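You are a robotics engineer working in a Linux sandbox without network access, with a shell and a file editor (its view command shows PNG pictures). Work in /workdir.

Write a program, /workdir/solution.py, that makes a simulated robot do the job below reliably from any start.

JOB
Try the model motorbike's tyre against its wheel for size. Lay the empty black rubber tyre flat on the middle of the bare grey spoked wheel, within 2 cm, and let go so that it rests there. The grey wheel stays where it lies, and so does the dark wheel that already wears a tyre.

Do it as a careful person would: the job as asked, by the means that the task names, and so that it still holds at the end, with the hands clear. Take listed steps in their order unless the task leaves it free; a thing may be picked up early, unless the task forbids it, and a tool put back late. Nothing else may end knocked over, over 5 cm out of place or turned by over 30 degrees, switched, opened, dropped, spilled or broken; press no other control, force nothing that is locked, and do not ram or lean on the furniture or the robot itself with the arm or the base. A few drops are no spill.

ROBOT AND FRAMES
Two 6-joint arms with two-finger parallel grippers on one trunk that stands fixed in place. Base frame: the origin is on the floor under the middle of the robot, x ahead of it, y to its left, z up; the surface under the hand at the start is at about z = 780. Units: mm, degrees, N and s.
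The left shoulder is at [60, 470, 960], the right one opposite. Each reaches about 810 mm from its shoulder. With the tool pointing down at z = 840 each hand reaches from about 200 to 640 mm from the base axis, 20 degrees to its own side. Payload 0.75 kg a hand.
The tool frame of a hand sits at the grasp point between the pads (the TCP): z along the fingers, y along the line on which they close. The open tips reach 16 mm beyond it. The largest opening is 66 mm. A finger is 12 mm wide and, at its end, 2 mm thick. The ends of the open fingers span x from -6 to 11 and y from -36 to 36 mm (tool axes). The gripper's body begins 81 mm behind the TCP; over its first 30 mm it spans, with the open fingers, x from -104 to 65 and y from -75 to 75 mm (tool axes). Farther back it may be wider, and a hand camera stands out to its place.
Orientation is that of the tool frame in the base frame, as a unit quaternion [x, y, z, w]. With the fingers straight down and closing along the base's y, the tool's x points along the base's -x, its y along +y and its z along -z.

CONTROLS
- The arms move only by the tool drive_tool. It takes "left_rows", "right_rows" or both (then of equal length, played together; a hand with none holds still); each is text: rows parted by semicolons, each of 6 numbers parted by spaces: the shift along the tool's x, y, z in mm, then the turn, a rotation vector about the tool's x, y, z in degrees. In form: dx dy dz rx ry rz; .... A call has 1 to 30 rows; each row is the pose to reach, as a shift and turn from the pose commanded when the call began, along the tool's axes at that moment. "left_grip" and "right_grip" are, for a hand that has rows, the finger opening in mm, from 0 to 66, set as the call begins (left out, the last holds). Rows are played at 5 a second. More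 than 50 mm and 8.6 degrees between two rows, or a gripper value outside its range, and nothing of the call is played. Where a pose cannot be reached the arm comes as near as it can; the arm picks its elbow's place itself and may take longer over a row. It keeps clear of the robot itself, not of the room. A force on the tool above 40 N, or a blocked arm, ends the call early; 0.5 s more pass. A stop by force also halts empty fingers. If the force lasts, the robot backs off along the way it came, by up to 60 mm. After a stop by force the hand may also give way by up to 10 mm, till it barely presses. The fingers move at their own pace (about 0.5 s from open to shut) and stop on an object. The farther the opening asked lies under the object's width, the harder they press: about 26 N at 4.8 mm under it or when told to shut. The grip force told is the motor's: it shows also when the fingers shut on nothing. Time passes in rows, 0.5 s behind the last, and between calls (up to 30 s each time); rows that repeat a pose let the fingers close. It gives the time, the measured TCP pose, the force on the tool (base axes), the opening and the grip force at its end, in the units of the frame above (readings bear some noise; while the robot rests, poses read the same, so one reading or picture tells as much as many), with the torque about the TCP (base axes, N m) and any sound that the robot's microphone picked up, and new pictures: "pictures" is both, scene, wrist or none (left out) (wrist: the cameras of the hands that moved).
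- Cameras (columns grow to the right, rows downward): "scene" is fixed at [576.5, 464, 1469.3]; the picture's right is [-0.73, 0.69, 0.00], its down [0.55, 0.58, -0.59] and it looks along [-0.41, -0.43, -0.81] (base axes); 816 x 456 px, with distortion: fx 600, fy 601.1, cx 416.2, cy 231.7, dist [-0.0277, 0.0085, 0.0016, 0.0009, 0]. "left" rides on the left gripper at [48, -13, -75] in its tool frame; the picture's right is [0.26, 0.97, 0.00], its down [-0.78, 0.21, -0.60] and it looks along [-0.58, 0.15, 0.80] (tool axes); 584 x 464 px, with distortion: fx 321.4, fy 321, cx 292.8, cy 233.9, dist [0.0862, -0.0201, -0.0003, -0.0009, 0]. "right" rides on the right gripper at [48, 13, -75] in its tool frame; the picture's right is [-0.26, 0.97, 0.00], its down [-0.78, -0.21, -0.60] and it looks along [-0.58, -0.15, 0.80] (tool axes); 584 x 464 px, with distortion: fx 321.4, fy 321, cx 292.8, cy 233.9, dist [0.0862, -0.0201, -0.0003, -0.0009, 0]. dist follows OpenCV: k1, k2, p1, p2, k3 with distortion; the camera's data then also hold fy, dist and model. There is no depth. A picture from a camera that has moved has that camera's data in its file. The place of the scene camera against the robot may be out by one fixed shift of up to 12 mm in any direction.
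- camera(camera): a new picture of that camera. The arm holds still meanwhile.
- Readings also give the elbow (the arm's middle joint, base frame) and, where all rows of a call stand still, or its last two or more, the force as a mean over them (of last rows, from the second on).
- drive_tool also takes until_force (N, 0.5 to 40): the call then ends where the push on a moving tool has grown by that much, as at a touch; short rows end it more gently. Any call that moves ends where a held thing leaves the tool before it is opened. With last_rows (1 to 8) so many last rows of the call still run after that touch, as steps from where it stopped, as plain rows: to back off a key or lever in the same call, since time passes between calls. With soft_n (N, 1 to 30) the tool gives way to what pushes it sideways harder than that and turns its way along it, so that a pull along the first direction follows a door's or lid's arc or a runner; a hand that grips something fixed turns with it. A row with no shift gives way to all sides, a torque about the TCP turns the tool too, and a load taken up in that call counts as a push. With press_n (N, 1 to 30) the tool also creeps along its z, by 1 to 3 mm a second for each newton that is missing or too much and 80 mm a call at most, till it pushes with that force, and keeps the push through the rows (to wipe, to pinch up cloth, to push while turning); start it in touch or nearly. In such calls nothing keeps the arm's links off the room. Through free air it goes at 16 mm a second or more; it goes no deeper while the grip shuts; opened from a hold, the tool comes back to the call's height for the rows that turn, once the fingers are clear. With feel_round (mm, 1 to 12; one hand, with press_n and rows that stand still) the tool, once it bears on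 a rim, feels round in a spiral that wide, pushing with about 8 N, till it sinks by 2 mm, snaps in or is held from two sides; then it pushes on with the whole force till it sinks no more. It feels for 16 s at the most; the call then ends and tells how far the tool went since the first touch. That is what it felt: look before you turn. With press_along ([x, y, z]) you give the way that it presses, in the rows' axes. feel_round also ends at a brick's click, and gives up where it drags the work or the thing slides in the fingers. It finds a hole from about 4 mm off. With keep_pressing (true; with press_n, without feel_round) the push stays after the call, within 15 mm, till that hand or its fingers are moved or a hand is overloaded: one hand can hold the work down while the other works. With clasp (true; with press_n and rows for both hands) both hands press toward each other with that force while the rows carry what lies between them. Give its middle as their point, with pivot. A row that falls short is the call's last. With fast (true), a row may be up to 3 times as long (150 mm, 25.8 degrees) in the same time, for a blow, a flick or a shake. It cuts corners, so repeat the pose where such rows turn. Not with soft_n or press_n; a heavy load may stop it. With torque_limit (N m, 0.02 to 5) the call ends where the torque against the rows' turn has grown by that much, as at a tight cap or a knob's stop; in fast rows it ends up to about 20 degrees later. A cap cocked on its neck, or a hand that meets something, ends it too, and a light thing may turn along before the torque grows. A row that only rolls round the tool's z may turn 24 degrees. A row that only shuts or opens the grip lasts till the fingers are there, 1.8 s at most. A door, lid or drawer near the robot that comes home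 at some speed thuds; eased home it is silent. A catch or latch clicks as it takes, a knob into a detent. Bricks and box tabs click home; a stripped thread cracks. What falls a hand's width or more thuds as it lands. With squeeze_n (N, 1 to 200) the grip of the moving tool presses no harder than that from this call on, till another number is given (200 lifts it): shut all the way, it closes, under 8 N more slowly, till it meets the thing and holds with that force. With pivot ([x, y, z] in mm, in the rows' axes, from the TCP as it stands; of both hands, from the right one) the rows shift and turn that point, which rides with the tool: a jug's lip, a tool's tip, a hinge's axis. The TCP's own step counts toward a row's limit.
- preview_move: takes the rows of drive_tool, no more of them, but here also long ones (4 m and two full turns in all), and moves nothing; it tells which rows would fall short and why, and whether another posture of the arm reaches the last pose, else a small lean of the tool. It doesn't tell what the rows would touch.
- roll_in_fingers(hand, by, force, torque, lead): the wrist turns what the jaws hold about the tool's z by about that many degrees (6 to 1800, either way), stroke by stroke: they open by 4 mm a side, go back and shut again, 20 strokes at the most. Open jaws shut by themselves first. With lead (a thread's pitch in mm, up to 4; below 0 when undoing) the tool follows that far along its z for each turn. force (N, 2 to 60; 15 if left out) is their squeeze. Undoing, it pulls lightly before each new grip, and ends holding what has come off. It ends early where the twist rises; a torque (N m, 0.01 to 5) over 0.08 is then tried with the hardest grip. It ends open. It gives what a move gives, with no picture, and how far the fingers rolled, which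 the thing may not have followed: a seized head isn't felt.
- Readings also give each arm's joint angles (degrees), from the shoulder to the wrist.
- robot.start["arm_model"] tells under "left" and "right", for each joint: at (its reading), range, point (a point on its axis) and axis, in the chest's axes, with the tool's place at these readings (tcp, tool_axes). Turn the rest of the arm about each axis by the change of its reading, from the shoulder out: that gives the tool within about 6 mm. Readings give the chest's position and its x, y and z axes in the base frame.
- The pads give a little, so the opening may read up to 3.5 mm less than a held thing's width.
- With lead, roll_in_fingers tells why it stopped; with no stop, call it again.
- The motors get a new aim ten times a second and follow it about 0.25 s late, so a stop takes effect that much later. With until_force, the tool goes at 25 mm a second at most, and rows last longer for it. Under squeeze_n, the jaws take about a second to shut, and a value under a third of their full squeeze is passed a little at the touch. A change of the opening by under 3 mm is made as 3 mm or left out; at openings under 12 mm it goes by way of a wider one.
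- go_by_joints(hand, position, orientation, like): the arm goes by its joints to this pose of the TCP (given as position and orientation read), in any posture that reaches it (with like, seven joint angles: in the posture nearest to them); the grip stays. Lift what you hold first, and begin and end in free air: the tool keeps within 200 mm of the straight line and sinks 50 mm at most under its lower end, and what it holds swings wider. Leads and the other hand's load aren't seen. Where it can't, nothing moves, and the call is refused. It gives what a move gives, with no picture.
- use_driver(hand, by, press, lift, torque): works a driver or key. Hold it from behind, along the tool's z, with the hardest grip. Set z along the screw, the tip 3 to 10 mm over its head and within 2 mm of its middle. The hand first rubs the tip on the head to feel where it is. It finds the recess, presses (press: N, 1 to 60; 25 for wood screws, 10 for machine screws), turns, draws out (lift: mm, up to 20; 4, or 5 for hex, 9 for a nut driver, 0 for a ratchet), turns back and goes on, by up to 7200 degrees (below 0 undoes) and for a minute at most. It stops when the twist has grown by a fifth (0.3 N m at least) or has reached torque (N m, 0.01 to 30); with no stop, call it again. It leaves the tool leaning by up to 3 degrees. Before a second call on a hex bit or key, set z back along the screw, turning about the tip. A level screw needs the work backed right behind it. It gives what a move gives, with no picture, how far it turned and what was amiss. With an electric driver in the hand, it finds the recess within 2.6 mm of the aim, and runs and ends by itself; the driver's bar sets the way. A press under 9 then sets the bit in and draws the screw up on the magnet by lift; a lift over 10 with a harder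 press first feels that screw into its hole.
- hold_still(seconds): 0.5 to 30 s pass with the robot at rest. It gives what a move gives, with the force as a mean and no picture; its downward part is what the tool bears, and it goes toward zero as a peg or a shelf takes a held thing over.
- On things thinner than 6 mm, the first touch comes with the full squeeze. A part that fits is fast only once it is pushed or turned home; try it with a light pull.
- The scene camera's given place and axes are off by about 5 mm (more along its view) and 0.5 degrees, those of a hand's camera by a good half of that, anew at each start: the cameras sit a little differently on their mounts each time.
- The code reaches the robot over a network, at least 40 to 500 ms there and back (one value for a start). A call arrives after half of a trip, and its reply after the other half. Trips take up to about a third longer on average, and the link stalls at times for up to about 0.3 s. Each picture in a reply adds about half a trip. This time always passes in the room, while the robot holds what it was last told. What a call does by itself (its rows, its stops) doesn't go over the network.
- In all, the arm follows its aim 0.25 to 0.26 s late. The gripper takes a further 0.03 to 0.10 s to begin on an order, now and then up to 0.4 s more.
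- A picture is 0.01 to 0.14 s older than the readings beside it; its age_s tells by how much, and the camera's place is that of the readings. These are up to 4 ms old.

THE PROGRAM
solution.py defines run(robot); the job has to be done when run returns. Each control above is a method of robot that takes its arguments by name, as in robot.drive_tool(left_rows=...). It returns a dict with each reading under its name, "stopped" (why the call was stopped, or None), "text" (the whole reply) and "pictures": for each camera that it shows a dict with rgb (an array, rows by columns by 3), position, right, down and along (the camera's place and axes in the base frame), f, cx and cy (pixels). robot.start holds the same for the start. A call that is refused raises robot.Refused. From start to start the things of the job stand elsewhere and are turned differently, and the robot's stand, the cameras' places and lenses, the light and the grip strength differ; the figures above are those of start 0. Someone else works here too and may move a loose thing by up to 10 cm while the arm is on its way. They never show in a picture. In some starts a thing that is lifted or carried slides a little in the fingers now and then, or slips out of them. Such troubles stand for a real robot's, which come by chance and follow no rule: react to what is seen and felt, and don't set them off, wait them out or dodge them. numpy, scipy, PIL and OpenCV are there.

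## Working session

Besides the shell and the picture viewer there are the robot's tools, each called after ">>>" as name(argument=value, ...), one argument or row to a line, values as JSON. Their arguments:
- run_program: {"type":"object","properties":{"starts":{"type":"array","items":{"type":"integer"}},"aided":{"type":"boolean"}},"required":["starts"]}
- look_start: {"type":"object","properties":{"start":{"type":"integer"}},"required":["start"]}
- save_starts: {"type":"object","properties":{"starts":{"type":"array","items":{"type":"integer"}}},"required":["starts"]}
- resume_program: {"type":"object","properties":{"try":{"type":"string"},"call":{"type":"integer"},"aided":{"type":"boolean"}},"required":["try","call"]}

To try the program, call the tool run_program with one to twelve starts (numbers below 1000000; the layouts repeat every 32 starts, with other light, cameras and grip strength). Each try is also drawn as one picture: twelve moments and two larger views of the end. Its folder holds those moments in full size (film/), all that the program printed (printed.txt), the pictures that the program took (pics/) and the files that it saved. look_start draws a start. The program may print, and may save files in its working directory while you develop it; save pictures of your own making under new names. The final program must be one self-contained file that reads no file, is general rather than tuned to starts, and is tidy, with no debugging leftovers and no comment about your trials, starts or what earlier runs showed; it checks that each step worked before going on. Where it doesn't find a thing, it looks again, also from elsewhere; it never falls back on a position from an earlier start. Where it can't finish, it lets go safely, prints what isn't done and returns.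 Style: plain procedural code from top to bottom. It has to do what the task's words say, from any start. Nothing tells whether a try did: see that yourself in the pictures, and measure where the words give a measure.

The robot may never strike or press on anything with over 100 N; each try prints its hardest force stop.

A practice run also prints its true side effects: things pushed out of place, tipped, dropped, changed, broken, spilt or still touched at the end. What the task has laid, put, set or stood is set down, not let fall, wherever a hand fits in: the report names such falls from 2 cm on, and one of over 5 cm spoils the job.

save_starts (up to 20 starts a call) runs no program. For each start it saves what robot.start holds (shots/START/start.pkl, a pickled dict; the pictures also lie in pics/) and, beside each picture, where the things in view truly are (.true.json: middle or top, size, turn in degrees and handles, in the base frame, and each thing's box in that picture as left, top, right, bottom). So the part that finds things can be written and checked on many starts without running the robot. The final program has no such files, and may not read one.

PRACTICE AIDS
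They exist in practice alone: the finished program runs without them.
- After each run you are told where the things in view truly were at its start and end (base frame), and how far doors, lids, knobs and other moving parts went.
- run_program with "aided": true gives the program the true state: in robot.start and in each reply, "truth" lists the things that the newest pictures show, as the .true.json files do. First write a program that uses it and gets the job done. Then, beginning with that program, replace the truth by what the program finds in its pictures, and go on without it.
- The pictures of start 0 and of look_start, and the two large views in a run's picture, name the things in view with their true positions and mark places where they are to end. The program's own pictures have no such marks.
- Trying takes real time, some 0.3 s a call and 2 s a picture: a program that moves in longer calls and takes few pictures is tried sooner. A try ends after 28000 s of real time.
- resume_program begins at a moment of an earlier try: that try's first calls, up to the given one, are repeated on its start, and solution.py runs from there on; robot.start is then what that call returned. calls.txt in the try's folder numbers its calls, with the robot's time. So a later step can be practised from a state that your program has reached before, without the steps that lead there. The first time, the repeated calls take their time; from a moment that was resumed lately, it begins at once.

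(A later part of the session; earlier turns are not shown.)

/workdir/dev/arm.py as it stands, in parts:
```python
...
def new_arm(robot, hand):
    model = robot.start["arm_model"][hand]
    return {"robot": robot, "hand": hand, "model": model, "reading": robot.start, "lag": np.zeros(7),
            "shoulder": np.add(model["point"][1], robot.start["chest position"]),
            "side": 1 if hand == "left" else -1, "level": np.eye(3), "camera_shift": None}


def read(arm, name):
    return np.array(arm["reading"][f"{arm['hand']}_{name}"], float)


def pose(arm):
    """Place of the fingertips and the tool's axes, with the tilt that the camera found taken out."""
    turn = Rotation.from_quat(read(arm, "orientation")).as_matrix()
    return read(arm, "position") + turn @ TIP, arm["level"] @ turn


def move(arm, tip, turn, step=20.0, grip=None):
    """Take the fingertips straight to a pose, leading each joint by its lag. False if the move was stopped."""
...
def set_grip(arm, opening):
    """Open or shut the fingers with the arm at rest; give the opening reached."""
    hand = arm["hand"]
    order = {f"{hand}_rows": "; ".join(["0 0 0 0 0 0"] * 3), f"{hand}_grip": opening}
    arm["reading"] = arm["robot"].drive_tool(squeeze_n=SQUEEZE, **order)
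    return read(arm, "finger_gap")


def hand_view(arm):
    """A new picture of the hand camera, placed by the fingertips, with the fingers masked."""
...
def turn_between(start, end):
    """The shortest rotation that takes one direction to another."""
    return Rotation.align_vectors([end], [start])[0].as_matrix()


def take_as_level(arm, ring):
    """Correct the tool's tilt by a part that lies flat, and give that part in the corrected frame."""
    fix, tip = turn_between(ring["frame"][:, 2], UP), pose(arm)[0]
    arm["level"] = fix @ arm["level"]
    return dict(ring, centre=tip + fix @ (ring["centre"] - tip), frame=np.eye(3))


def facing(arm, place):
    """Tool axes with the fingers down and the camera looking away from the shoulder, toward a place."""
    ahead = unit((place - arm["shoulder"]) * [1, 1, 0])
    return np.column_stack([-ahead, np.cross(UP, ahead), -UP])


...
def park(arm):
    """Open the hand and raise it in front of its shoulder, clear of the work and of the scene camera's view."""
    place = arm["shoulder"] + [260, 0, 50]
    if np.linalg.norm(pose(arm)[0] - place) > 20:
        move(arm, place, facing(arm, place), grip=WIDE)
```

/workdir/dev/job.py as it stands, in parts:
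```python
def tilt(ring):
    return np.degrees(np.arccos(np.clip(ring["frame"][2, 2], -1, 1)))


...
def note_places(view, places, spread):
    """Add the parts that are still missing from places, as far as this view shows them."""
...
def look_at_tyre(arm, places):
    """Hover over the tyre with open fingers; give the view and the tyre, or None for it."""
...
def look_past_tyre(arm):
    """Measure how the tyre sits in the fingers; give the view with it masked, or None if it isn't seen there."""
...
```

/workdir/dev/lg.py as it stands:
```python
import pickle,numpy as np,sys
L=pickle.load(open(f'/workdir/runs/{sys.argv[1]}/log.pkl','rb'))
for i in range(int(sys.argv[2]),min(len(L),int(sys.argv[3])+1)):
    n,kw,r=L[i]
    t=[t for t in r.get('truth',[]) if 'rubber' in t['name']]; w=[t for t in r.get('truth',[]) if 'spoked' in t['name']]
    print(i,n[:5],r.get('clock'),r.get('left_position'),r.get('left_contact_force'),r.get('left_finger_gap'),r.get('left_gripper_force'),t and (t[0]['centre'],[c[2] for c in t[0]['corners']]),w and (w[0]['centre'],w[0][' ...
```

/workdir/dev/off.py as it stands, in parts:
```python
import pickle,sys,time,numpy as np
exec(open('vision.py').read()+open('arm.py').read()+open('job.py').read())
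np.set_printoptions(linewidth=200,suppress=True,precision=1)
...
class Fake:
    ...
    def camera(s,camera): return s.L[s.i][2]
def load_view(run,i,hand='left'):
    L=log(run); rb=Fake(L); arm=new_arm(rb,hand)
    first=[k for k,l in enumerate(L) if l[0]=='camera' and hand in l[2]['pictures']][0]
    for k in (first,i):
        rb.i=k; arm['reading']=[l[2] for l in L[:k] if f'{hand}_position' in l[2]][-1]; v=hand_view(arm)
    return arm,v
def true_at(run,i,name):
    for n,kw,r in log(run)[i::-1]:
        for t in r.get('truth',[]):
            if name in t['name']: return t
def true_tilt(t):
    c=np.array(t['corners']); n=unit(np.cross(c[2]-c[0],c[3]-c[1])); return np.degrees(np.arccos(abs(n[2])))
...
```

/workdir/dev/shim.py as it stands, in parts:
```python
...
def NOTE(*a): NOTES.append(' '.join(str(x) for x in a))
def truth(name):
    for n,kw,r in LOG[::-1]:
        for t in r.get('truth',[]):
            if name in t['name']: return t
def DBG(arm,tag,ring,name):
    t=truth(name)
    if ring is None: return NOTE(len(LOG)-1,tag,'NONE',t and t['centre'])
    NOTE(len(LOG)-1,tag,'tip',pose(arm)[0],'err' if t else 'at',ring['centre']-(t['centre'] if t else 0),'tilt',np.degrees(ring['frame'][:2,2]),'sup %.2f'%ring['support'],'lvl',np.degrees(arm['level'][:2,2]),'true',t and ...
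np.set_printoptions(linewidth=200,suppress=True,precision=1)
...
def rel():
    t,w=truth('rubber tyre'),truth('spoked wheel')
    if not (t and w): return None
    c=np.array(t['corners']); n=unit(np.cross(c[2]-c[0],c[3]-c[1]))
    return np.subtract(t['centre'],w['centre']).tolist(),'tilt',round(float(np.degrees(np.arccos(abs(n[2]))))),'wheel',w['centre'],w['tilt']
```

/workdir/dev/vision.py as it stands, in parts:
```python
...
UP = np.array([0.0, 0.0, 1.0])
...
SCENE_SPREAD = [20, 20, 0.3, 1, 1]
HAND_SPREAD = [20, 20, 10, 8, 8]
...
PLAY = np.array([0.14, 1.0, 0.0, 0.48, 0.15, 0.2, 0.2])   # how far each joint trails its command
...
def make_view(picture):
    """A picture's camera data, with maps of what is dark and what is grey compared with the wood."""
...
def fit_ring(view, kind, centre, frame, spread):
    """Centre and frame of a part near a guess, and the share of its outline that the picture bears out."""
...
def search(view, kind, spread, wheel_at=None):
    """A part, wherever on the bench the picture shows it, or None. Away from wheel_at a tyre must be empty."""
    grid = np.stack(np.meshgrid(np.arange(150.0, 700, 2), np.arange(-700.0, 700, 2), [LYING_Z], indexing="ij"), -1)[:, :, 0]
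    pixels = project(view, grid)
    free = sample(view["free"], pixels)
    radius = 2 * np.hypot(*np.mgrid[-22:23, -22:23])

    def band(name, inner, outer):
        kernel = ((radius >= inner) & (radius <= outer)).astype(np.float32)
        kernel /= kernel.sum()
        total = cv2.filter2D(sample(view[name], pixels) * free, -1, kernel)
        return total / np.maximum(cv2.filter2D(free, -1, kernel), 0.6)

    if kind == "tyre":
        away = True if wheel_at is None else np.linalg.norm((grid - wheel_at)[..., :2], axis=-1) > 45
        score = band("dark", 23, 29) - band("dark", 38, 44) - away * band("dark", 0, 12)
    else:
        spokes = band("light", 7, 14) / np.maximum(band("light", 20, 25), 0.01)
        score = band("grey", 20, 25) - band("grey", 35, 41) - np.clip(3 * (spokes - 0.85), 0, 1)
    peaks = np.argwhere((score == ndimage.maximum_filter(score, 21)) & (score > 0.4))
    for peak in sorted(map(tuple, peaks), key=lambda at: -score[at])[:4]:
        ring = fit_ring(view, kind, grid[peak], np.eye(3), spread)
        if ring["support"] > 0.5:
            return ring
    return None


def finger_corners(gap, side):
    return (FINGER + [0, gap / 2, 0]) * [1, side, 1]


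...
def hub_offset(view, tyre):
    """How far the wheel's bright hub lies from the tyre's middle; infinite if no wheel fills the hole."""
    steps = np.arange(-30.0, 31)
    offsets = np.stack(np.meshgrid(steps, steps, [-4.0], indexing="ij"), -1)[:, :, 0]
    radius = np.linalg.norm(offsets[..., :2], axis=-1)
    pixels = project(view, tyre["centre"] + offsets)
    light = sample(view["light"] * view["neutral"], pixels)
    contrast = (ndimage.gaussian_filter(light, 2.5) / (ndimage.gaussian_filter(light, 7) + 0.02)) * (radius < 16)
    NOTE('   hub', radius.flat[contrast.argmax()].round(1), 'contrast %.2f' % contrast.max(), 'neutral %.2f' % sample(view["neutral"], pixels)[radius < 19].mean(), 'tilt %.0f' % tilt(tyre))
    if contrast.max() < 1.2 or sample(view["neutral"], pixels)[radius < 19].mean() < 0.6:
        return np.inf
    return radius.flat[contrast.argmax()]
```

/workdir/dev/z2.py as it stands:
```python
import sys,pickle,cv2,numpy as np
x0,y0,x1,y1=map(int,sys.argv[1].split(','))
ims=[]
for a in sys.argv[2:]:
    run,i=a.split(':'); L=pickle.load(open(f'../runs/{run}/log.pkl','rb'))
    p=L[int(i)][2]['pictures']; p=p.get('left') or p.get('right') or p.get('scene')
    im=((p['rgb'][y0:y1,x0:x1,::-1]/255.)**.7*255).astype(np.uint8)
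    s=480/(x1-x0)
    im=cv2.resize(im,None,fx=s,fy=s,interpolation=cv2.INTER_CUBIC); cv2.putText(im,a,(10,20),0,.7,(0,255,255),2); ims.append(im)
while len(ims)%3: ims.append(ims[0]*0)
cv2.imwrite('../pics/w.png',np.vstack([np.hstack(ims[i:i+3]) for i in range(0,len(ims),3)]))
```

View /workdir/pics/w.png

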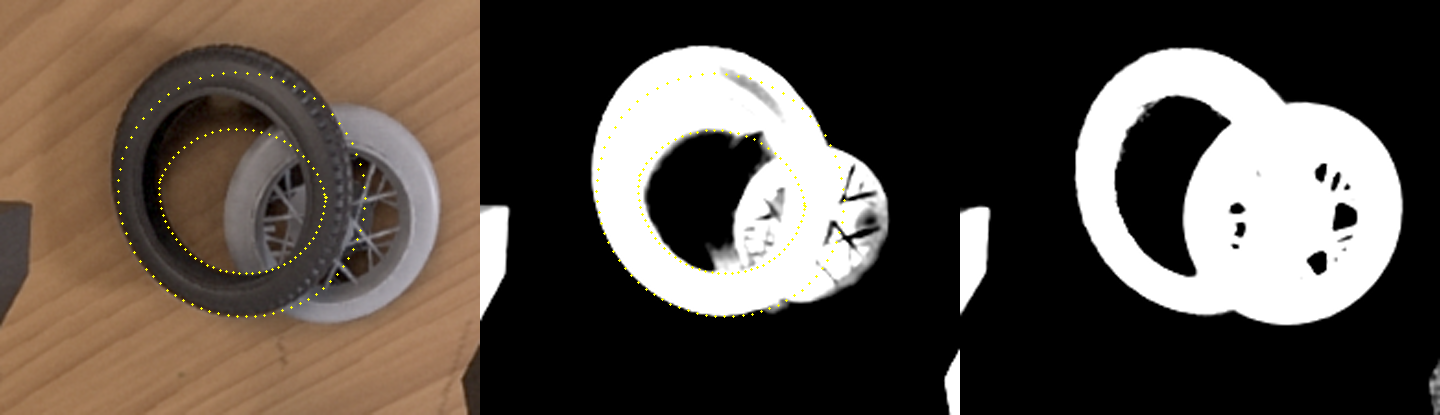

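```bash
cd /workdir/dev && python - <<'E'
s=open('vision.py').read()
old=s[s.index('    for peak in sorted(map(tuple'):s.index('def finger_corners')]
new='''    for peak in sorted(map(tuple, peaks), key=lambda at: -score[at])[:3]:
        rings = []
        for shift in ([0, 0, 0], [7, 0, 0], [-7, 0, 0], [0, 7, 0], [0, -7, 0]):
            rings.append(fit_ring(view, kind, grid[peak] + shift, np.eye(3), spread))
            if rings[-1]["support"] > 0.7:
                break
        ring = max(rings, key=lambda ring: ring["support"])
        if ring["support"] > 0.5:
            return ring
    return None


'''
s=s.replace(old,new)
s=s.replace('''[radius < 19].mean() < 0.6:''','''[radius < 19].mean() < 0.75:''')
open('vision.py','w').write(s)
E
cat > t3.py <<'E'
exec(open('off.py').read())
for run,i in [('005_start1',23),('005_start2',23),('005_start2',57),('005_start3',23),('005_start4',23),('004_start1',35),('005_start4',3),('005_start2',3)]:
    arm,v=load_view(run,i); t,w=true_at(run,i,'rubber'),true_at(run,i,'spoked')
    t0=time.time(); f=search(v,'tyre',HAND_SPREAD,np.array(w['centre'])); 
    print(run,i,'rel',np.subtract(t['centre'],w['centre']),'tilt %.0f'%true_tilt(t),f and ('| err',f['centre']-t['centre'],'sup %.2f'%f['support']),'%.2fs'%(time.time()-t0)); f and hub_offset(v,f)
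E
python t3.py | tail -6; cat vision.py arm.py job.py shim.py > ../solution.py
```

```text
004_start1 35 rel [-23. -17.   7.] tilt 20 ('| err', array([ 2.3, -0.4, -0.9]), 'sup 0.82') 0.68s
   hub 6.1 contrast 1.69 neutral 0.43 tilt 22
005_start4 3 rel [ 59. 126.   0.] tilt 0 ('| err', array([-0.2,  4.6, -1.8]), 'sup 0.94') 0.22s
   hub 15.8 contrast 0.20 neutral 0.00 tilt 3
005_start2 3 rel [54. 82.  0.] tilt 0 ('| err', array([-2.9, -4. , -1.8]), 'sup 0.94') 0.20s
   hub 15.8 contrast 0.26 neutral 0.00 tilt 2
```

>>> run_program(
  starts=[5,6,7,8,9,10],
  aided=true,
)

```text
start 5: the program ran to its end; ended at 36 s after 24 calls; force stops 0; side effects: none; picture: runs/007_start5/film.png
truly, at the start (base frame, mm): black rubber tyre middle [440.0, 200.0, 787.0]; grey spoked wheel middle [366.0, 111.0, 787.0], turned -5.0 degrees; grey model engine middle [318.0, -92.0, 793.0], turned -90.0 degrees; timer dial middle [575.0, -235.0, 828.0], turned to 0.0 degrees (shut 0.0, open 355.0); black computer mouse middle [630.0, -119.0, 801.0], turned -87.0 degrees; kitchen timer middle [575.0, -235.0, 797.0], turned -90.0 degrees; left mouse button middle [653.0, -100.0, 810.0], turned to -0.0 degrees (shut 0.0, open 2.0); right mouse button middle [656.0, -135.0, 810.0], turned to -0.0 degrees (shut 0.0, open 2.0); scroll wheel middle [662.0, -118.0, 802.0], turned to 0.0 degrees (shut 0.0, open 360.0); steel tweezers middle [654.0, 62.0, 788.0], turned 43.0 degrees; tweezer leg middle [652.0, 52.0, 788.0], turned to -0.0 degrees (shut 0.0, open 6.0); instruction sheet middle [657.0, 125.0, 783.0], its own corners [[502.0, 218.0, 780.0], [517.0, 11.0, 780.0], [811.0, 32.0, 783.0], [797.0, 239.0, 784.0]], 100% lying open; wooden display base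 middle [610.0, 540.0, 789.0], turned -90.0 degrees; narrow sprue middle [698.0, 357.0, 787.0], turned -90.0 degrees; steel parts dish middle [595.0, -355.0, 801.0], turned -90.0 degrees; blue sprue nippers middle [759.0, -81.0, 787.0], turned -90.0 degrees
truly, at the end (base frame, mm): black rubber tyre middle [368.0, 107.0, 799.0]; grey spoked wheel middle [368.0, 108.0, 787.0], turned -5.0 degrees; pencil middle [600.0, -475.0, 784.0], turned -2.0 degrees; steel parts dish middle [595.0, -355.0, 801.0], turned -90.0 degrees; timer dial middle [575.0, -235.0, 828.0], turned to 0.0 degrees (shut 0.0, open 355.0); kitchen timer middle [575.0, -235.0, 797.0], turned -90.0 degrees; grey model engine middle [318.0, -92.0, 793.0], turned -90.0 degrees; magnifying glass middle [650.0, -600.0, 789.0], turned -20.0 degrees
truly, parts that move: timer dial turns from 0 (shut) to 355 (open) degrees: 0 at the start, 0 to 0 on the way, 0 at the end; left mouse button turns from 0 (shut) to 2 (open) degrees: -0 at the start, -0 to -0 on the way, -0 at the end; right mouse button turns from 0 (shut) to 2 (open) degrees: -0 at the start, -0 to -0 on the way, -0 at the end; scroll wheel turns from 0 (shut) to 360 (open) degrees: 0 at the start, 0 to 0 on the way, 0 at the end; tweezer leg turns from 0 (shut) to 6 (open) degrees: -0 at the start, -0 to -0 on the way, -0 at the end
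Done: the tyre rests on the wheel, 1 mm from its middle.

start 6: the program ran to its end; ended at 40 s after 24 calls; force stops 0; side effects: none; picture: runs/007_start6/film.png
truly, at the start (base frame, mm): black rubber tyre middle [440.0, 200.0, 787.0]; grey spoked wheel middle [373.0, 83.0, 787.0], turned -124.0 degrees; grey model engine middle [387.0, -92.0, 793.0], turned -90.0 degrees; wooden display base middle [610.0, 540.0, 789.0], turned -90.0 degrees; narrow sprue middle [698.0, 357.0, 787.0], turned -90.0 degrees; timer dial middle [575.0, -235.0, 828.0], turned to 0.0 degrees (shut 0.0, open 355.0); wooden stirrer middle [557.0, 705.0, 781.0], turned -88.0 degrees; black computer mouse middle [630.0, -119.0, 801.0], turned -87.0 degrees; kitchen timer middle [575.0, -235.0, 797.0], turned -90.0 degrees
truly, at the end (base frame, mm): black rubber tyre middle [374.0, 84.0, 799.0]; grey spoked wheel middle [374.0, 85.0, 787.0], turned -125.0 degrees; pencil middle [600.0, -475.0, 784.0], turned -2.0 degrees; steel parts dish middle [595.0, -355.0, 801.0], turned -90.0 degrees; wooden display base middle [610.0, 540.0, 789.0], turned -90.0 degrees; timer dial middle [575.0, -235.0, 828.0], turned to 0.0 degrees (shut 0.0, open 355.0); wooden stirrer middle [557.0, 705.0, 781.0], turned -88.0 degrees; kitchen timer middle [575.0, -235.0, 797.0], turned -90.0 degrees; yellow paint brush middle [592.0, 691.0, 782.0], turned -96.0 degrees; magnifying glass middle [650.0, -600.0, 789.0], turned -20.0 degrees; grey model engine middle [387.0, -92.0, 793.0], turned -90.0 degrees
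truly, parts that move: timer dial turns from 0 (shut) to 355 (open) degrees: 0 at the start, 0 to 0 on the way, 0 at the end; tweezer leg turns from 0 (shut) to 6 (open) degrees: -0 at the start, -0 to -0 on the way, -0 at the end; left mouse button turns from 0 (shut) to 2 (open) degrees: -0 at the start, -0 to -0 on the way, -0 at the end; scroll wheel turns from 0 (shut) to 360 (open) degrees: 0 at the start, 0 to 0 on the way, 0 at the end; right mouse button turns from 0 (shut) to 2 (open) degrees: -0 at the start, -0 to -0 on the way, -0 at the end
Done: the tyre rests on the wheel, 0 mm from its middle.

start 7: the program ran to its end; ended at 44 s after 24 calls; force stops 0; side effects: none; picture: runs/007_start7/film.png
truly, at the start (base frame, mm): black rubber tyre middle [440.0, 200.0, 787.0]; grey spoked wheel middle [368.0, 61.0, 787.0], turned -44.0 degrees; grey model engine middle [336.0, -92.0, 793.0], turned -90.0 degrees; wooden display base middle [610.0, 540.0, 789.0], turned -90.0 degrees; timer dial middle [575.0, -235.0, 828.0], turned to 0.0 degrees (shut 0.0, open 355.0); black computer mouse middle [630.0, -119.0, 801.0], turned -87.0 degrees; left mouse button middle [653.0, -100.0, 810.0], turned to -0.0 degrees (shut 0.0, open 2.0); kitchen timer middle [575.0, -235.0, 797.0], turned -90.0 degrees; steel tweezers middle [654.0, 62.0, 788.0], turned 43.0 degrees; tweezer leg middle [652.0, 52.0, 788.0], turned to -0.0 degrees (shut 0.0, open 6.0); narrow sprue middle [698.0, 357.0, 787.0], turned -90.0 degrees; right mouse button middle [656.0, -135.0, 810.0], turned to -0.0 degrees (shut 0.0, open 2.0); scroll wheel middle [662.0, -118.0, 802.0], turned to 0.0 degrees (shut 0.0, open 360.0); instruction sheet middle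 [657.0, 125.0, 783.0], its own corners [[502.0, 218.0, 780.0], [517.0, 11.0, 780.0], [811.0, 32.0, 783.0], [797.0, 239.0, 784.0]], 100% lying open; wooden stirrer middle [557.0, 705.0, 781.0], turned -88.0 degrees; yellow paint brush middle [592.0, 690.0, 782.0], turned -96.0 degrees
truly, at the end (base frame, mm): black rubber tyre middle [371.0, 61.0, 799.0]; grey spoked wheel middle [367.0, 59.0, 787.0], turned -45.0 degrees; pencil middle [600.0, -475.0, 784.0], turned -2.0 degrees; steel parts dish middle [595.0, -355.0, 801.0], turned -90.0 degrees; wooden display base middle [610.0, 540.0, 789.0], turned -90.0 degrees; timer dial middle [575.0, -235.0, 828.0], turned to 0.0 degrees (shut 0.0, open 355.0); kitchen timer middle [575.0, -235.0, 797.0], turned -90.0 degrees; yellow paint brush middle [592.0, 690.0, 782.0], turned -96.0 degrees; grey model engine middle [336.0, -92.0, 793.0], turned -90.0 degrees; magnifying glass middle [650.0, -600.0, 789.0], turned -20.0 degrees
truly, parts that move: timer dial turns from 0 (shut) to 355 (open) degrees: 0 at the start, 0 to 0 on the way, 0 at the end; left mouse button turns from 0 (shut) to 2 (open) degrees: -0 at the start, -0 to -0 on the way, -0 at the end; tweezer leg turns from 0 (shut) to 6 (open) degrees: -0 at the start, -0 to -0 on the way, -0 at the end; right mouse button turns from 0 (shut) to 2 (open) degrees: -0 at the start, -0 to -0 on the way, -0 at the end; scroll wheel turns from 0 (shut) to 360 (open) degrees: 0 at the start, 0 to 0 on the way, 0 at the end
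Done: the tyre rests on the wheel, 4 mm from its middle.

start 8: the program ran to its end; ended at 50 s after 24 calls; force stops 0; side effects: none; picture: runs/007_start8/film.png
truly, at the start (base frame, mm): black rubber tyre middle [440.0, 300.0, 787.0]; grey spoked wheel middle [320.0, 109.0, 787.0], turned 113.0 degrees; grey model engine middle [311.0, 8.0, 793.0], turned -90.0 degrees; timer dial middle [575.0, -135.0, 828.0], turned to 0.0 degrees (shut 0.0, open 355.0); kitchen timer middle [575.0, -135.0, 797.0], turned -90.0 degrees; black computer mouse middle [630.0, -19.0, 801.0], turned -87.0 degrees; left mouse button middle [653.0, 0.0, 810.0], turned to -0.0 degrees (shut 0.0, open 2.0); right mouse button middle [656.0, -35.0, 810.0], turned to -0.0 degrees (shut 0.0, open 2.0); scroll wheel middle [662.0, -18.0, 802.0], turned to 0.0 degrees (shut 0.0, open 360.0); steel tweezers middle [654.0, 162.0, 788.0], turned 43.0 degrees; tweezer leg middle [652.0, 152.0, 788.0], turned to -0.0 degrees (shut 0.0, open 6.0); tiny black bracket middle [642.0, 218.0, 785.0], turned -85.0 degrees; instruction sheet middle [657.0, 225.0, 783.0], its own corners [[502.0, 318.0, 780.0], [517.0, 111.0, 780.0], [811.0, 132.0, 783.0], [797.0, 339.0, 784.0]], 100% lying open
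truly, at the end (base frame, mm): black rubber tyre middle [322.0, 107.0, 799.0]; grey spoked wheel middle [316.0, 101.0, 787.0], turned 109.0 degrees; pencil middle [600.0, -375.0, 784.0], turned -2.0 degrees; steel parts dish middle [595.0, -255.0, 801.0], turned -90.0 degrees; magnifying glass middle [650.0, -500.0, 789.0], turned -20.0 degrees
truly, parts that move: timer dial turns from 0 (shut) to 355 (open) degrees: 0 at the start, 0 to 0 on the way, 0 at the end; left mouse button turns from 0 (shut) to 2 (open) degrees: -0 at the start, -0 to -0 on the way, -0 at the end; right mouse button turns from 0 (shut) to 2 (open) degrees: -0 at the start, -0 to -0 on the way, -0 at the end; scroll wheel turns from 0 (shut) to 360 (open) degrees: 0 at the start, 0 to 0 on the way, 0 at the end; tweezer leg turns from 0 (shut) to 6 (open) degrees: -0 at the start, -0 to -0 on the way, -0 at the end
Done: the tyre rests on the wheel, 7 mm from its middle.

start 9: the program ran to its end; ended at 39 s after 24 calls; force stops 0; side effects: none; picture: runs/007_start9/film.png
truly, at the start (base frame, mm): black rubber tyre middle [440.0, 200.0, 787.0]; grey spoked wheel middle [376.0, 71.0, 787.0], turned 54.0 degrees; grey model engine middle [312.0, -92.0, 793.0], turned -90.0 degrees; timer dial middle [575.0, -235.0, 828.0], turned to 0.0 degrees (shut 0.0, open 355.0); black computer mouse middle [630.0, -119.0, 801.0], turned -87.0 degrees; left mouse button middle [653.0, -100.0, 810.0], turned to -0.0 degrees (shut 0.0, open 2.0); kitchen timer middle [575.0, -235.0, 797.0], turned -90.0 degrees; steel tweezers middle [654.0, 62.0, 788.0], turned 43.0 degrees; tweezer leg middle [652.0, 52.0, 788.0], turned to -0.0 degrees (shut 0.0, open 6.0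); right mouse button middle [656.0, -135.0, 810.0], turned to -0.0 degrees (shut 0.0, open 2.0); scroll wheel middle [662.0, -118.0, 802.0], turned to 0.0 degrees (shut 0.0, open 360.0); tiny black bracket middle [642.0, 118.0, 785.0], turned -85.0 degrees; instruction sheet middle [657.0, 125.0, 783.0], its own corners [[502.0, 218.0, 780.0], [517.0, 11.0, 780.0], [811.0, 32.0, 783.0], [797.0, 239.0, 784.0]], 100% lying open; wooden display base middle [610.0, 540.0, 789.0], turned -90.0 degrees; narrow sprue middle [698.0, 357.0, 787.0], turned -90.0 degrees
truly, at the end (base frame, mm): black rubber tyre middle [375.0, 75.0, 799.0]; grey spoked wheel middle [376.0, 70.0, 787.0], turned 55.0 degrees; pencil middle [600.0, -475.0, 784.0], turned -2.0 degrees; steel parts dish middle [595.0, -355.0, 801.0], turned -90.0 degrees; timer dial middle [575.0, -235.0, 828.0], turned to 0.0 degrees (shut 0.0, open 355.0); kitchen timer middle [575.0, -235.0, 797.0], turned -90.0 degrees; grey model engine middle [312.0, -92.0, 793.0], turned -90.0 degrees; magnifying glass middle [650.0, -600.0, 789.0], turned -20.0 degrees
truly, parts that move: timer dial turns from 0 (shut) to 355 (open) degrees: 0 at the start, 0 to 0 on the way, 0 at the end; left mouse button turns from 0 (shut) to 2 (open) degrees: -0 at the start, -0 to -0 on the way, -0 at the end; tweezer leg turns from 0 (shut) to 6 (open) degrees: -0 at the start, -0 to -0 on the way, -0 at the end; right mouse button turns from 0 (shut) to 2 (open) degrees: -0 at the start, -0 to -0 on the way, -0 at the end; scroll wheel turns from 0 (shut) to 360 (open) degrees: 0 at the start, 0 to 0 on the way, 0 at the end
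Done: the tyre rests on the wheel, 4 mm from its middle.

start 10: the program ran to its end; ended at 47 s after 24 calls; force stops 0; side effects: none; picture: runs/007_start10/film.png
truly, at the start (base frame, mm): black rubber tyre middle [440.0, 200.0, 787.0]; grey spoked wheel middle [448.0, 49.0, 787.0], turned -52.0 degrees; grey model engine middle [438.0, -211.0, 793.0], turned -90.0 degrees; wooden display base middle [610.0, 540.0, 789.0], turned -90.0 degrees; timer dial middle [575.0, -235.0, 828.0], turned to 0.0 degrees (shut 0.0, open 355.0); narrow sprue middle [698.0, 357.0, 787.0], turned -90.0 degrees; kitchen timer middle [575.0, -235.0, 797.0], turned -90.0 degrees; black computer mouse middle [630.0, -119.0, 801.0], turned -87.0 degrees; instruction sheet middle [657.0, 125.0, 783.0], its own corners [[502.0, 218.0, 780.0], [517.0, 11.0, 780.0], [811.0, 32.0, 783.0], [796.0, 239.0, 784.0]], 100% lying open; left mouse button middle [653.0, -100.0, 810.0], turned to -0.0 degrees (shut 0.0, open 2.0)
truly, at the end (base frame, mm): black rubber tyre middle [454.0, 51.0, 799.0]; grey spoked wheel middle [448.0, 49.0, 787.0], turned -52.0 degrees; pencil middle [600.0, -475.0, 784.0], turned -2.0 degrees; grey model engine middle [438.0, -211.0, 793.0], turned -90.0 degrees; steel parts dish middle [595.0, -355.0, 801.0], turned -90.0 degrees; timer dial middle [575.0, -235.0, 828.0], turned to 0.0 degrees (shut 0.0, open 355.0); kitchen timer middle [575.0, -235.0, 797.0], turned -90.0 degrees; magnifying glass middle [650.0, -600.0, 789.0], turned -20.0 degrees
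truly, parts that move: timer dial turns from 0 (shut) to 355 (open) degrees: 0 at the start, 0 to 0 on the way, 0 at the end; left mouse button turns from 0 (shut) to 2 (open) degrees: -0 at the start, -0 to -0 on the way, -0 at the end; tweezer leg turns from 0 (shut) to 6 (open) degrees: -0 at the start, -0 to -0 on the way, -0 at the end; scroll wheel turns from 0 (shut) to 360 (open) degrees: 0 at the start, 0 to 0 on the way, 0 at the end; right mouse button turns from 0 (shut) to 2 (open) degrees: -0 at the start, -0 to -0 on the way, -0 at the end; nipper handle turns from 0 (shut) to 18 (open) degrees: -0 at the start, -0 to -0 on the way, -0 at the end
Done: the tyre rests on the wheel, 5 mm from its middle.
```

```bash
cd /workdir/dev && for s in 5 6 7 8 9 10; do echo == $s; grep -E 'miss|RELEASE|OPENED|hub|wheel23|wheel34|!' ../runs/007_start$s/notes.txt | tail -n +2| sed 's/\.0\b//g; s/lvl.*//' ; grep inhand ../runs/007_start$s/notes.txt | sed -n '1p;$p'; done; python lg.py 007_start8 13 21 | sed 's/\.0\b//g'
```

```text
== 5
   grip miss [-1.4 -1.5 -1.1]
16 wheel34 tip [348.9  99.5 812.7] err [3.1 1.1 1.2] tilt [-0.4 -0.3] sup 0.42 
18 wheel23 tip [350.2  96.4 807.3] err [2.6 1.2 1.8] tilt [-0.2 -0.2] sup 0.44 
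   RELEASE ([0, 1, 14], 'tilt', 0, 'wheel', [366, 111, 787], 0)
   OPENED ([0, 3, 12], 'tilt', 4, 'wheel', [371, 114, 787], 0)
   hub 1 contrast 1.67 neutral 0.92 tilt 6
      inhand [-1.1 24.8 -4.2] [-2.8  3.8] 8.9
      inhand [-1.2 24.8 -4.2] [-2.4  3.6] 8.9
== 6
   grip miss [-2.3  1.  -1.1]
16 wheel34 tip [352.2  70.2 813.6] err [-1.8  0.9  1.7] tilt [0.3 0.1] sup 0.47 
18 wheel23 tip [351.   66.5 810.8] err [-1.6  0.7  1.4] tilt [0.4 0.1] sup 0.46 
   RELEASE ([0, 0, 12], 'tilt', 2, 'wheel', [373, 83, 788], 2)
   OPENED ([0, -1, 12], 'tilt', 3, 'wheel', [374, 85, 787], 0)
   hub 0 contrast 1.70 neutral 0.88 tilt 3
      inhand [-1.  25.3 -4.1] [-0.7  1.7] 9.6
      inhand [-0.8 25.3 -3.9] [-1.3  1.8] 9.6
== 7
   grip miss [ 0.7 -0.7 -0.7]
16 wheel34 tip [343.7  48.8 815.6] err [-5.3  5.   4.9] tilt [-0.3 -0.1] sup 0.33 
18 wheel23 tip [342.8  50.6 809.7] err [-4.9  5.   5.5] tilt [-0.4 -0.2] sup 0.33 
   RELEASE ([1, 0, 17], 'tilt', 3, 'wheel', [368, 61, 787], 0)
   OPENED ([4, 4, 12], 'tilt', 6, 'wheel', [368, 61, 787], 0)
   hub 4.1 contrast 1.75 neutral 0.94 tilt 5
      inhand [ 0.5 25.5 -5.7] [-0.3  1.3] 9.8
      inhand [ 0.4 25.4 -5.2] [-1.1  1.4] 9.8
== 8
   grip miss [ 0.4 -0.7  0.2]
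16 wheel34 tip [296.1  96.1 814.9] err [-2.6 -2.4  3.5] tilt [-0.4 -0.3] sup 0.40 
18 wheel23 tip [296.   94.3 808.3] err [-3.1 -2.6  3.9] tilt [-0.2 -0.2] sup 0.36 
   RELEASE ([1, 0, 15], 'tilt', 2, 'wheel', [320, 109, 787], 0)
   OPENED ([5, 6, 12], 'tilt', 8, 'wheel', [320, 108, 787], 0)
   hub 7.1 contrast 1.73 neutral 0.92 tilt 8
      inhand [-1.  24.4 -4.3] [-1.7  4.1] 9.6
      inhand [-0.8 24.9 -4.1] [-2.1  3.8] 9.6
== 9
   grip miss [ 1.1 -0.9  0.7]
16 wheel34 tip [353.5  49.9 814. ] err [ -1.7 -11.   -0.7] tilt [0. 0.] sup 0.44 
18 wheel23 tip [354.7  44.6 804. ] err [ -1.7 -10.9  -0.9] tilt [0.2 0. ] sup 0.39 
   RELEASE ([-2, 1, 13], 'tilt', 1, 'wheel', [376, 71, 787], 0)
   OPENED ([-1, 5, 12], 'tilt', 5, 'wheel', [376, 70, 787], 0)
   hub 4.1 contrast 1.70 neutral 0.90 tilt 5
      inhand [-1.2 24.8 -5. ] [0.1 1.6] 9.5
      inhand [-1.5 24.8 -4.7] [0.3 1.1] 9.5
== 10
   grip miss [ 0.7  1.1 -0.1]
16 wheel34 tip [427.9  37.5 812. ] err [ 0.1  1.6 -0.2] tilt [-0.2 -0.2] sup 0.39 
18 wheel23 tip [427.6  34.8 803.4] err [-0.   1.7 -0.2] tilt [-0.1 -0. ] sup 0.17 
   RELEASE ([3, -2, 22], 'tilt', 2, 'wheel', [448, 49, 787], 0)
   OPENED ([6, 2, 12], 'tilt', 6, 'wheel', [448, 49, 787], 0)
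   hub 5.1 contrast 1.82 neutral 0.94 tilt 7
      inhand [-0.4 24.8 -5. ] [-0.3  0.4] 9.4
      inhand [-0.3 25.  -4.6] [-0.3  0.2] 9.4
13 drive 29.3 [344.3, 114.9, 835.4] [-9.5, 13.5, 0.2] 9.6 6.5 ([366, 133, 822], [823, 823, 821, 821]) ([320, 109, 787], 0)
14 camer None None None None None ([366, 133, 822], [823, 823, 821, 821]) ([320, 109, 787], 0)
15 drive 33 [298, 92.7, 831] [10.2, -15.8, -4.3] 9.6 6.1 ([321, 112, 817], [817, 817, 816, 816]) ([320, 109, 787], 0)
16 camer None None None None None ([321, 112, 817], [817, 817, 816, 816]) ([320, 109, 787], 0)
17 drive 35.5 [298, 91, 824.4] [-2.9, 3.8, 5.8] 9.6 6.2 ([321, 110, 810], [811, 811, 810, 810]) ([320, 109, 787], 0)
18 camer None None None None None ([321, 110, 810], [811, 811, 810, 810]) ([320, 109, 787], 0)
19 drive 38.2 [298.4, 90.3, 816.2] [-1.4, 2.7, 5.5] 9.6 6.1 ([321, 109, 802], [803, 803, 801, 802]) ([320, 109, 787], 0)
20 drive 40 [298.8, 89.6, 816] [0.8, 0, 4.5] 26.4 0.2 ([325, 114, 799], [796, 796, 802, 802]) ([320, 108, 787], 0)
21 drive 41.8 [299.7, 88.5, 845.9] [0, 1.2, -9.7] 26.4 0 ([322, 107, 799], [796, 795, 801, 802]) ([316, 101, 787], 0)
```

```bash
cd /workdir/dev && python lg.py 007_start10 13 21 | sed 's/\.0\b//g' | cut -c1-110; python lag.py 007_start10 21 | tail -6; cat > exp2.py <<'E'


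def run(robot):
    arm = new_arm(robot, "left")
    arm["lag"] = PLAY * [0, 1, 0, 1, 0, -1, 0]
    robot.camera(camera="left")
    for g in (13, 17, 21, 26):
        set_grip(arm, g)
        NOTE(g, read(arm, 'finger_gap'), pose(arm)[0], truth('rubber')['centre'], rel())
        robot.camera(camera="left")
    for up in (4, 4, 4, 15):
        tip, turn = pose(arm)
        move(arm, tip + up * UP, turn, step=10)
        NOTE('up', pose(arm)[0], truth('rubber')['centre'], rel())
        robot.camera(camera="left")
E
cat vision.py arm.py job.py exp2.py shim.py > ../solution.py
```

```text
13 drive 25.6 [474.3, 57.2, 833.2] [-24.1, 24.7, -0.7] 9.4 7.7 ([490, 76, 823], [823, 823, 822, 823]) ([448, 4
14 camer None None None None None ([490, 75, 823], [823, 823, 822, 823]) ([448, 49, 787], 0)
15 drive 28.7 [431.1, 33.8, 827.8] [21.7, -24.4, -2.7] 9.4 7.6 ([447, 52, 817], [818, 818, 817, 817]) ([448, 4
16 camer None None None None None ([447, 52, 817], [818, 818, 817, 817]) ([448, 49, 787], 0)
17 drive 31.3 [430.6, 31.3, 819.3] [-18.6, 22.1, 0.1] 9.4 7.2 ([447, 49, 809], [810, 809, 808, 809]) ([448, 49
18 camer None None None None None ([447, 49, 809], [810, 809, 808, 809]) ([448, 49, 787], 0)
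19 drive 33.9 [435, 28.9, 819.7] [-17, 19.1, 1.4] 9.4 7.2 ([451, 47, 809], [810, 809, 808, 810]) ([448, 49, 78
20 drive 36 [435.1, 29.5, 817.9] [6.7, -8.5, 0.1] 26.5 0.2 ([454, 51, 799], [796, 798, 802, 800]) ([448, 49, 7
21 drive 37.8 [434.6, 29.9, 844.5] [-3.7, 4.2, -8] 26.5 0 ([454, 51, 799], [796, 798, 802, 800]) ([448, 49, 78
11  22.1 dq [ 0.10 -3.70 -1.40 -0.50  4.70  1.10] lag [ 0.26 -2.01  0.02 -0.20  0.15  0.54] cart [ 2.00 -3.50 16.50]
13  25.6 dq [  6.60  27.40 -52.00  -0.60  24.30  -6.20] lag [ 0.11 -0.12  0.05  0.20  0.21 -0.31] cart [-1.80 -0.90  1.00]
15  28.7 dq [ 4.80 -4.20  9.50 -0.20 -4.80  4.80] lag [ 0.23 -3.14  2.21  0.05 -1.51 -0.04] cart [ 0.00 -3.90 20.10]
17  31.3 dq [ 0.20 -0.10  1.70  0.00 -2.70 -0.20] lag [ 0.12 -0.43  0.50  0.25 -0.43 -0.31] cart [-1.40 -1.60  1.70]
19  33.9 dq [-0.30  0.80 -1.50  0.20  0.20  0.10] lag [-0.04 -0.30  0.67  0.27 -1.01  0.13] cart [ 0.40 -1.40 -0.40]
20  36.0 dq [ 0.00  0.00  0.30 -0.10 -0.40  0.00] lag [-0.04 -0.21  0.14  0.43 -0.52  0.09] cart [ 0.30 -2.00  1.40]
```

>>> resume_program(
  try="007_start8",
  call=19,
  aided=true,
)

```text
start 8: the program ran to its end; ended at 57 s after 17 calls; force stops 0; side effects: tyre is still touched; picture: runs/008_start8/film.png
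truly, at the start (base frame, mm): black rubber tyre middle [440.0, 300.0, 787.0]; grey spoked wheel middle [320.0, 109.0, 787.0], turned 113.0 degrees; grey model engine middle [311.0, 8.0, 793.0], turned -90.0 degrees; timer dial middle [575.0, -135.0, 828.0], turned to 0.0 degrees (shut 0.0, open 355.0); kitchen timer middle [575.0, -135.0, 797.0], turned -90.0 degrees; black computer mouse middle [630.0, -19.0, 801.0], turned -87.0 degrees; left mouse button middle [653.0, 0.0, 810.0], turned to -0.0 degrees (shut 0.0, open 2.0); right mouse button middle [656.0, -35.0, 810.0], turned to -0.0 degrees (shut 0.0, open 2.0); scroll wheel middle [662.0, -18.0, 802.0], turned to 0.0 degrees (shut 0.0, open 360.0); steel tweezers middle [654.0, 162.0, 788.0], turned 43.0 degrees; tweezer leg middle [652.0, 152.0, 788.0], turned to -0.0 degrees (shut 0.0, open 6.0); tiny black bracket middle [642.0, 218.0, 785.0], turned -85.0 degrees; instruction sheet middle [657.0, 225.0, 783.0], its own corners [[502.0, 318.0, 780.0], [517.0, 111.0, 780.0], [811.0, 132.0, 783.0], [797.0, 339.0, 784.0]], 100% lying open
truly, at the end (base frame, mm): black rubber tyre middle [327.0, 110.0, 824.0]; grey spoked wheel middle [319.0, 106.0, 787.0], turned 114.0 degrees; grey model engine middle [311.0, 8.0, 793.0], turned -90.0 degrees; black computer mouse middle [630.0, -19.0, 801.0], turned -87.0 degrees; timer dial middle [575.0, -135.0, 828.0], turned to 0.0 degrees (shut 0.0, open 355.0); steel tweezers middle [654.0, 162.0, 788.0], turned 43.0 degrees; kitchen timer middle [575.0, -135.0, 797.0], turned -90.0 degrees; tweezer leg middle [652.0, 152.0, 788.0], turned to -0.0 degrees (shut 0.0, open 6.0); left mouse button middle [653.0, 0.0, 810.0], turned to -0.0 degrees (shut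 0.0, open 2.0); tiny black bracket middle [642.0, 218.0, 785.0], turned -85.0 degrees; right mouse button middle [656.0, -35.0, 810.0], turned to -0.0 degrees (shut 0.0, open 2.0); scroll wheel middle [662.0, -18.0, 802.0], turned to 0.0 degrees (shut 0.0, open 360.0); pencil middle [600.0, -375.0, 784.0], turned -2.0 degrees; instruction sheet middle [657.0, 225.0, 783.0], its own corners [[502.0, 318.0, 780.0], [517.0, 111.0, 780.0], [811.0, 132.0, 783.0], [797.0, 339.0, 784.0]], 100% lying open; steel parts dish middle [595.0, -255.0, 801.0], turned -90.0 degrees; magnifying glass middle [650.0, -500.0, 789.0], turned -20.0 degrees
truly, parts that move: timer dial turns from 0 (shut) to 355 (open) degrees: 0 at the start, 0 to 0 on the way, 0 at the end; left mouse button turns from 0 (shut) to 2 (open) degrees: -0 at the start, -0 to -0 on the way, -0 at the end; right mouse button turns from 0 (shut) to 2 (open) degrees: -0 at the start, -0 to -0 on the way, -0 at the end; scroll wheel turns from 0 (shut) to 360 (open) degrees: 0 at the start, 0 to 0 on the way, 0 at the end; tweezer leg turns from 0 (shut) to 6 (open) degrees: -0 at the start, -0 to -0 on the way, -0 at the end
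```

```bash
cd /workdir/dev && sed 's/\.0\b//g' ../runs/008_start8/notes.txt; python z2.py 250,80,520,310 008_start8:1 008_start8:3 008_start8:5 008_start8:9 008_start8:13 008_start8:17
```

```text
13 13.6 [296.8  92.8 799.8] [322, 110, 800] ([2, 2, 13], 'tilt', 6, 'wheel', [320, 108, 787], 0)
17 17.6 [296.7  92.8 799.3] [323, 111, 799] ([3, 3, 11], 'tilt', 7, 'wheel', [320, 108, 788], 0)
21 21.6 [296.7  93.  799.1] [325, 112, 799] ([5, 4, 12], 'tilt', 6, 'wheel', [320, 108, 787], 0)
26 26.4 [296.5  93.1 798.9] [326, 113, 799] ([6, 5, 12], 'tilt', 8, 'wheel', [320, 108, 787], 0)
up [297.8  90.6 803.9] [327, 110, 802] ([8, 4, 15], 'tilt', 13, 'wheel', [319, 106, 787], 0)
up [297.9  90.6 807.8] [327, 110, 805] ([8, 4, 18], 'tilt', 14, 'wheel', [319, 106, 787], 0)
up [297.9  90.8 812. ] [327, 110, 809] ([8, 4, 22], 'tilt', 15, 'wheel', [319, 106, 787], 0)
up [297.4  91.3 826.6] [327, 110, 823] ([8, 4, 36], 'tilt', 15, 'wheel', [319, 106, 787], 0)
```

View /workdir/pics/w.png

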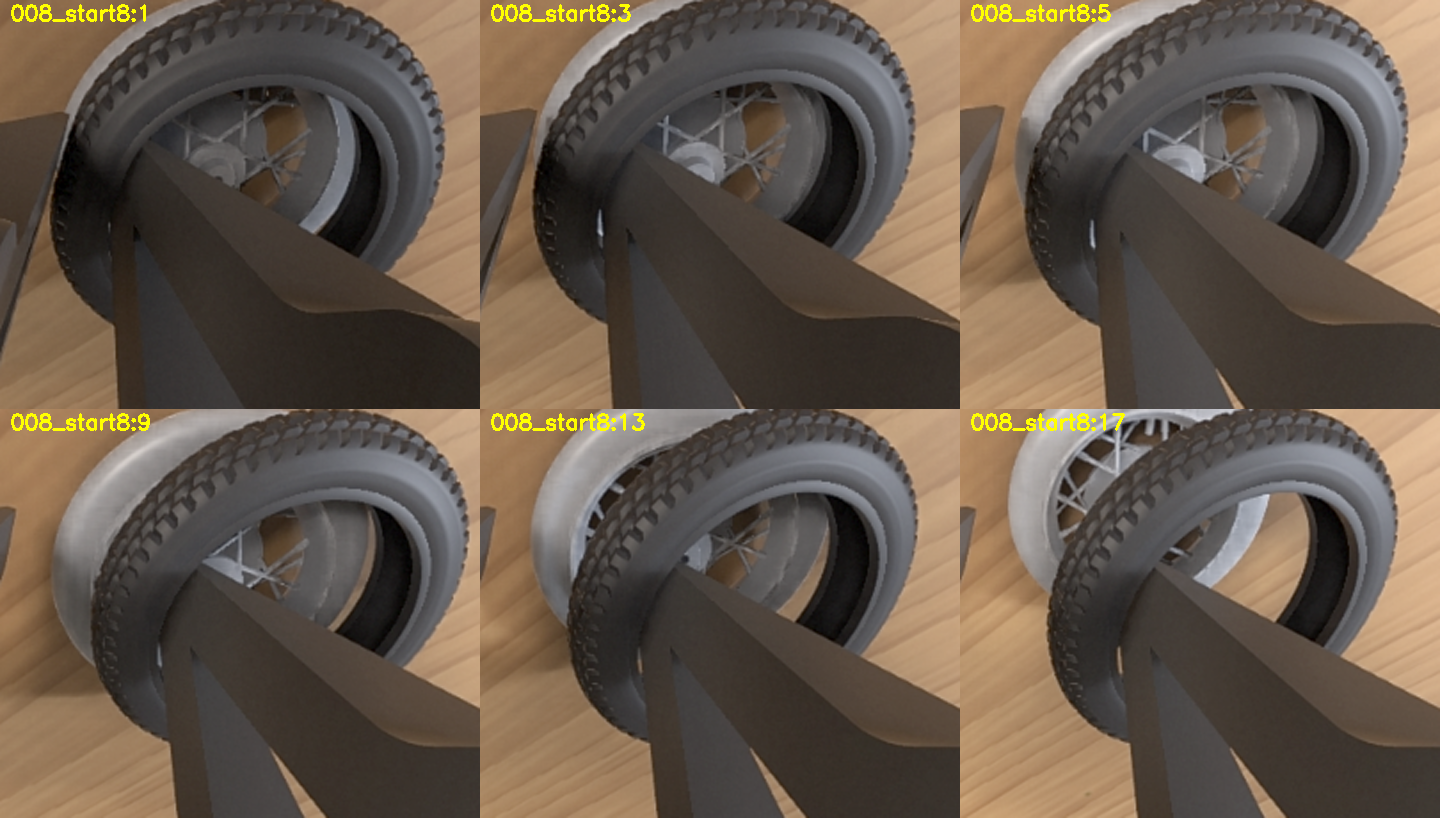

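```bash
cd /workdir/dev && cat > exp3.py <<'E'


def run(robot):
    arms = [new_arm(robot, hand) for hand in ("left", "right")]
    places = {}
    note_places(make_view(robot.start["pictures"]["scene"]), places, SCENE_SPREAD)
    arm = arms[0]
    park(arms[1])
    view, tyre = look_at_tyre(arm, places)
    upright = facing(arm, tyre["centre"])
    first = True
    def T():
        t = truth('rubber tyre'); c = np.array(t['corners'])
        return t['centre'], c[:, 2].tolist(), float(read(arm, 'finger_gap')), float(read(arm, 'gripper_force'))
    for opening, depth in ((34, 2), (40, 2), (40, -1), (40, 4), (66, 2)):
        for height in ((40, 18, -depth) if first else (18, -depth)):
            if height > 0 and tilt(tyre) < 7:
                tyre = take_as_level(arm, tyre)
            turn = turn_between(UP, tyre["frame"][:, 2]) @ upright
            move(arm, tyre["centre"] + turn @ [0, 0, -height], turn, step=10, grip=14)
            tyre = fit_ring(hand_view(arm), "tyre", tyre["centre"], tyre["frame"], [10, 10, 10, 3, 3])
            DBG(arm, 'h%g' % height, tyre, 'rubber tyre')
        first = False
        tip, turn = pose(arm)
        NOTE('SPREAD', opening, depth, 'miss', (tyre["centre"] - tip) @ turn - [0, 0, -depth], T())
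        set_grip(arm, opening)
        NOTE('  spread', T())
        move(arm, tip + 25 * UP, turn, step=10)
        NOTE('  up', T())
        arm["reading"] = robot.hold_still(seconds=5)
        NOTE('  5s', T())
        arm["held"] = {"centre": np.array([0, 0, -depth]), "frame": np.diag([-1.0, 1, -1])}
        look_past_tyre(arm)
        move(arm, tip + 5 * UP, turn, step=5)
        NOTE('  down', T())
        for g in (read(arm, "finger_gap") - 4, 14):
            set_grip(arm, float(g))
            NOTE('  shut', T())
E
cat vision.py arm.py job.py exp3.py shim.py > ../solution.py
```

```text
(no output)
```

>>> run_program(
  starts=[8],
  aided=true,
)

```text
start 8: the program ran to its end; ended at 143 s after 60 calls; force stops 0; side effects: none; picture: runs/009_start8/film.png
truly, at the start (base frame, mm): black rubber tyre middle [440.0, 300.0, 787.0]; grey spoked wheel middle [320.0, 109.0, 787.0], turned 113.0 degrees; grey model engine middle [311.0, 8.0, 793.0], turned -90.0 degrees; timer dial middle [575.0, -135.0, 828.0], turned to 0.0 degrees (shut 0.0, open 355.0); kitchen timer middle [575.0, -135.0, 797.0], turned -90.0 degrees; black computer mouse middle [630.0, -19.0, 801.0], turned -87.0 degrees; left mouse button middle [653.0, 0.0, 810.0], turned to -0.0 degrees (shut 0.0, open 2.0); right mouse button middle [656.0, -35.0, 810.0], turned to -0.0 degrees (shut 0.0, open 2.0); scroll wheel middle [662.0, -18.0, 802.0], turned to 0.0 degrees (shut 0.0, open 360.0); steel tweezers middle [654.0, 162.0, 788.0], turned 43.0 degrees; tweezer leg middle [652.0, 152.0, 788.0], turned to -0.0 degrees (shut 0.0, open 6.0); tiny black bracket middle [642.0, 218.0, 785.0], turned -85.0 degrees; instruction sheet middle [657.0, 225.0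, 783.0], its own corners [[502.0, 318.0, 780.0], [517.0, 111.0, 780.0], [811.0, 132.0, 783.0], [797.0, 339.0, 784.0]], 100% lying open
truly, at the end (base frame, mm): black rubber tyre middle [423.0, 310.0, 787.0]; tiny black bracket middle [642.0, 218.0, 785.0], turned -85.0 degrees; instruction sheet middle [657.0, 225.0, 783.0], its own corners [[502.0, 318.0, 780.0], [517.0, 111.0, 780.0], [811.0, 132.0, 783.0], [797.0, 339.0, 784.0]], 100% lying open; steel tweezers middle [654.0, 162.0, 788.0], turned 43.0 degrees; tweezer leg middle [652.0, 152.0, 788.0], turned to -0.0 degrees (shut 0.0, open 6.0); narrow sprue middle [698.0, 457.0, 787.0], turned -90.0 degrees; grey model engine middle [311.0, 8.0, 793.0], turned -90.0 degrees; pencil middle [600.0, -375.0, 784.0], turned -2.0 degrees; left mouse button middle [653.0, 0.0, 810.0], turned to -0.0 degrees (shut 0.0, open 2.0); black computer mouse middle [630.0, -19.0, 801.0], turned -87.0 degrees; scroll wheel middle [662.0, -18.0, 802.0], turned to 0.0 degrees (shut 0.0, open 360.0); right mouse button middle [656.0, -35.0, 810.0], turned to -0.0 degrees (shut 0.0, open 2.0); steel parts dish middle [595.0, -255.0, 801.0], turned -90.0 degrees; magnifying glass middle [650.0, -500.0, 789.0], turned -20.0 degrees; blue sprue nippers middle [759.0, 19.0, 787.0], turned -90.0 degrees
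truly, parts that move: timer dial turns from 0 (shut) to 355 (open) degrees: 0 at the start, 0 to 0 on the way, 0 at the end; left mouse button turns from 0 (shut) to 2 (open) degrees: -0 at the start, -0 to -0 on the way, -0 at the end; right mouse button turns from 0 (shut) to 2 (open) degrees: -0 at the start, -0 to -0 on the way, -0 at the end; scroll wheel turns from 0 (shut) to 360 (open) degrees: 0 at the start, 0 to 0 on the way, 0 at the end; tweezer leg turns from 0 (shut) to 6 (open) degrees: -0 at the start, -0 to -0 on the way, -0 at the end
```

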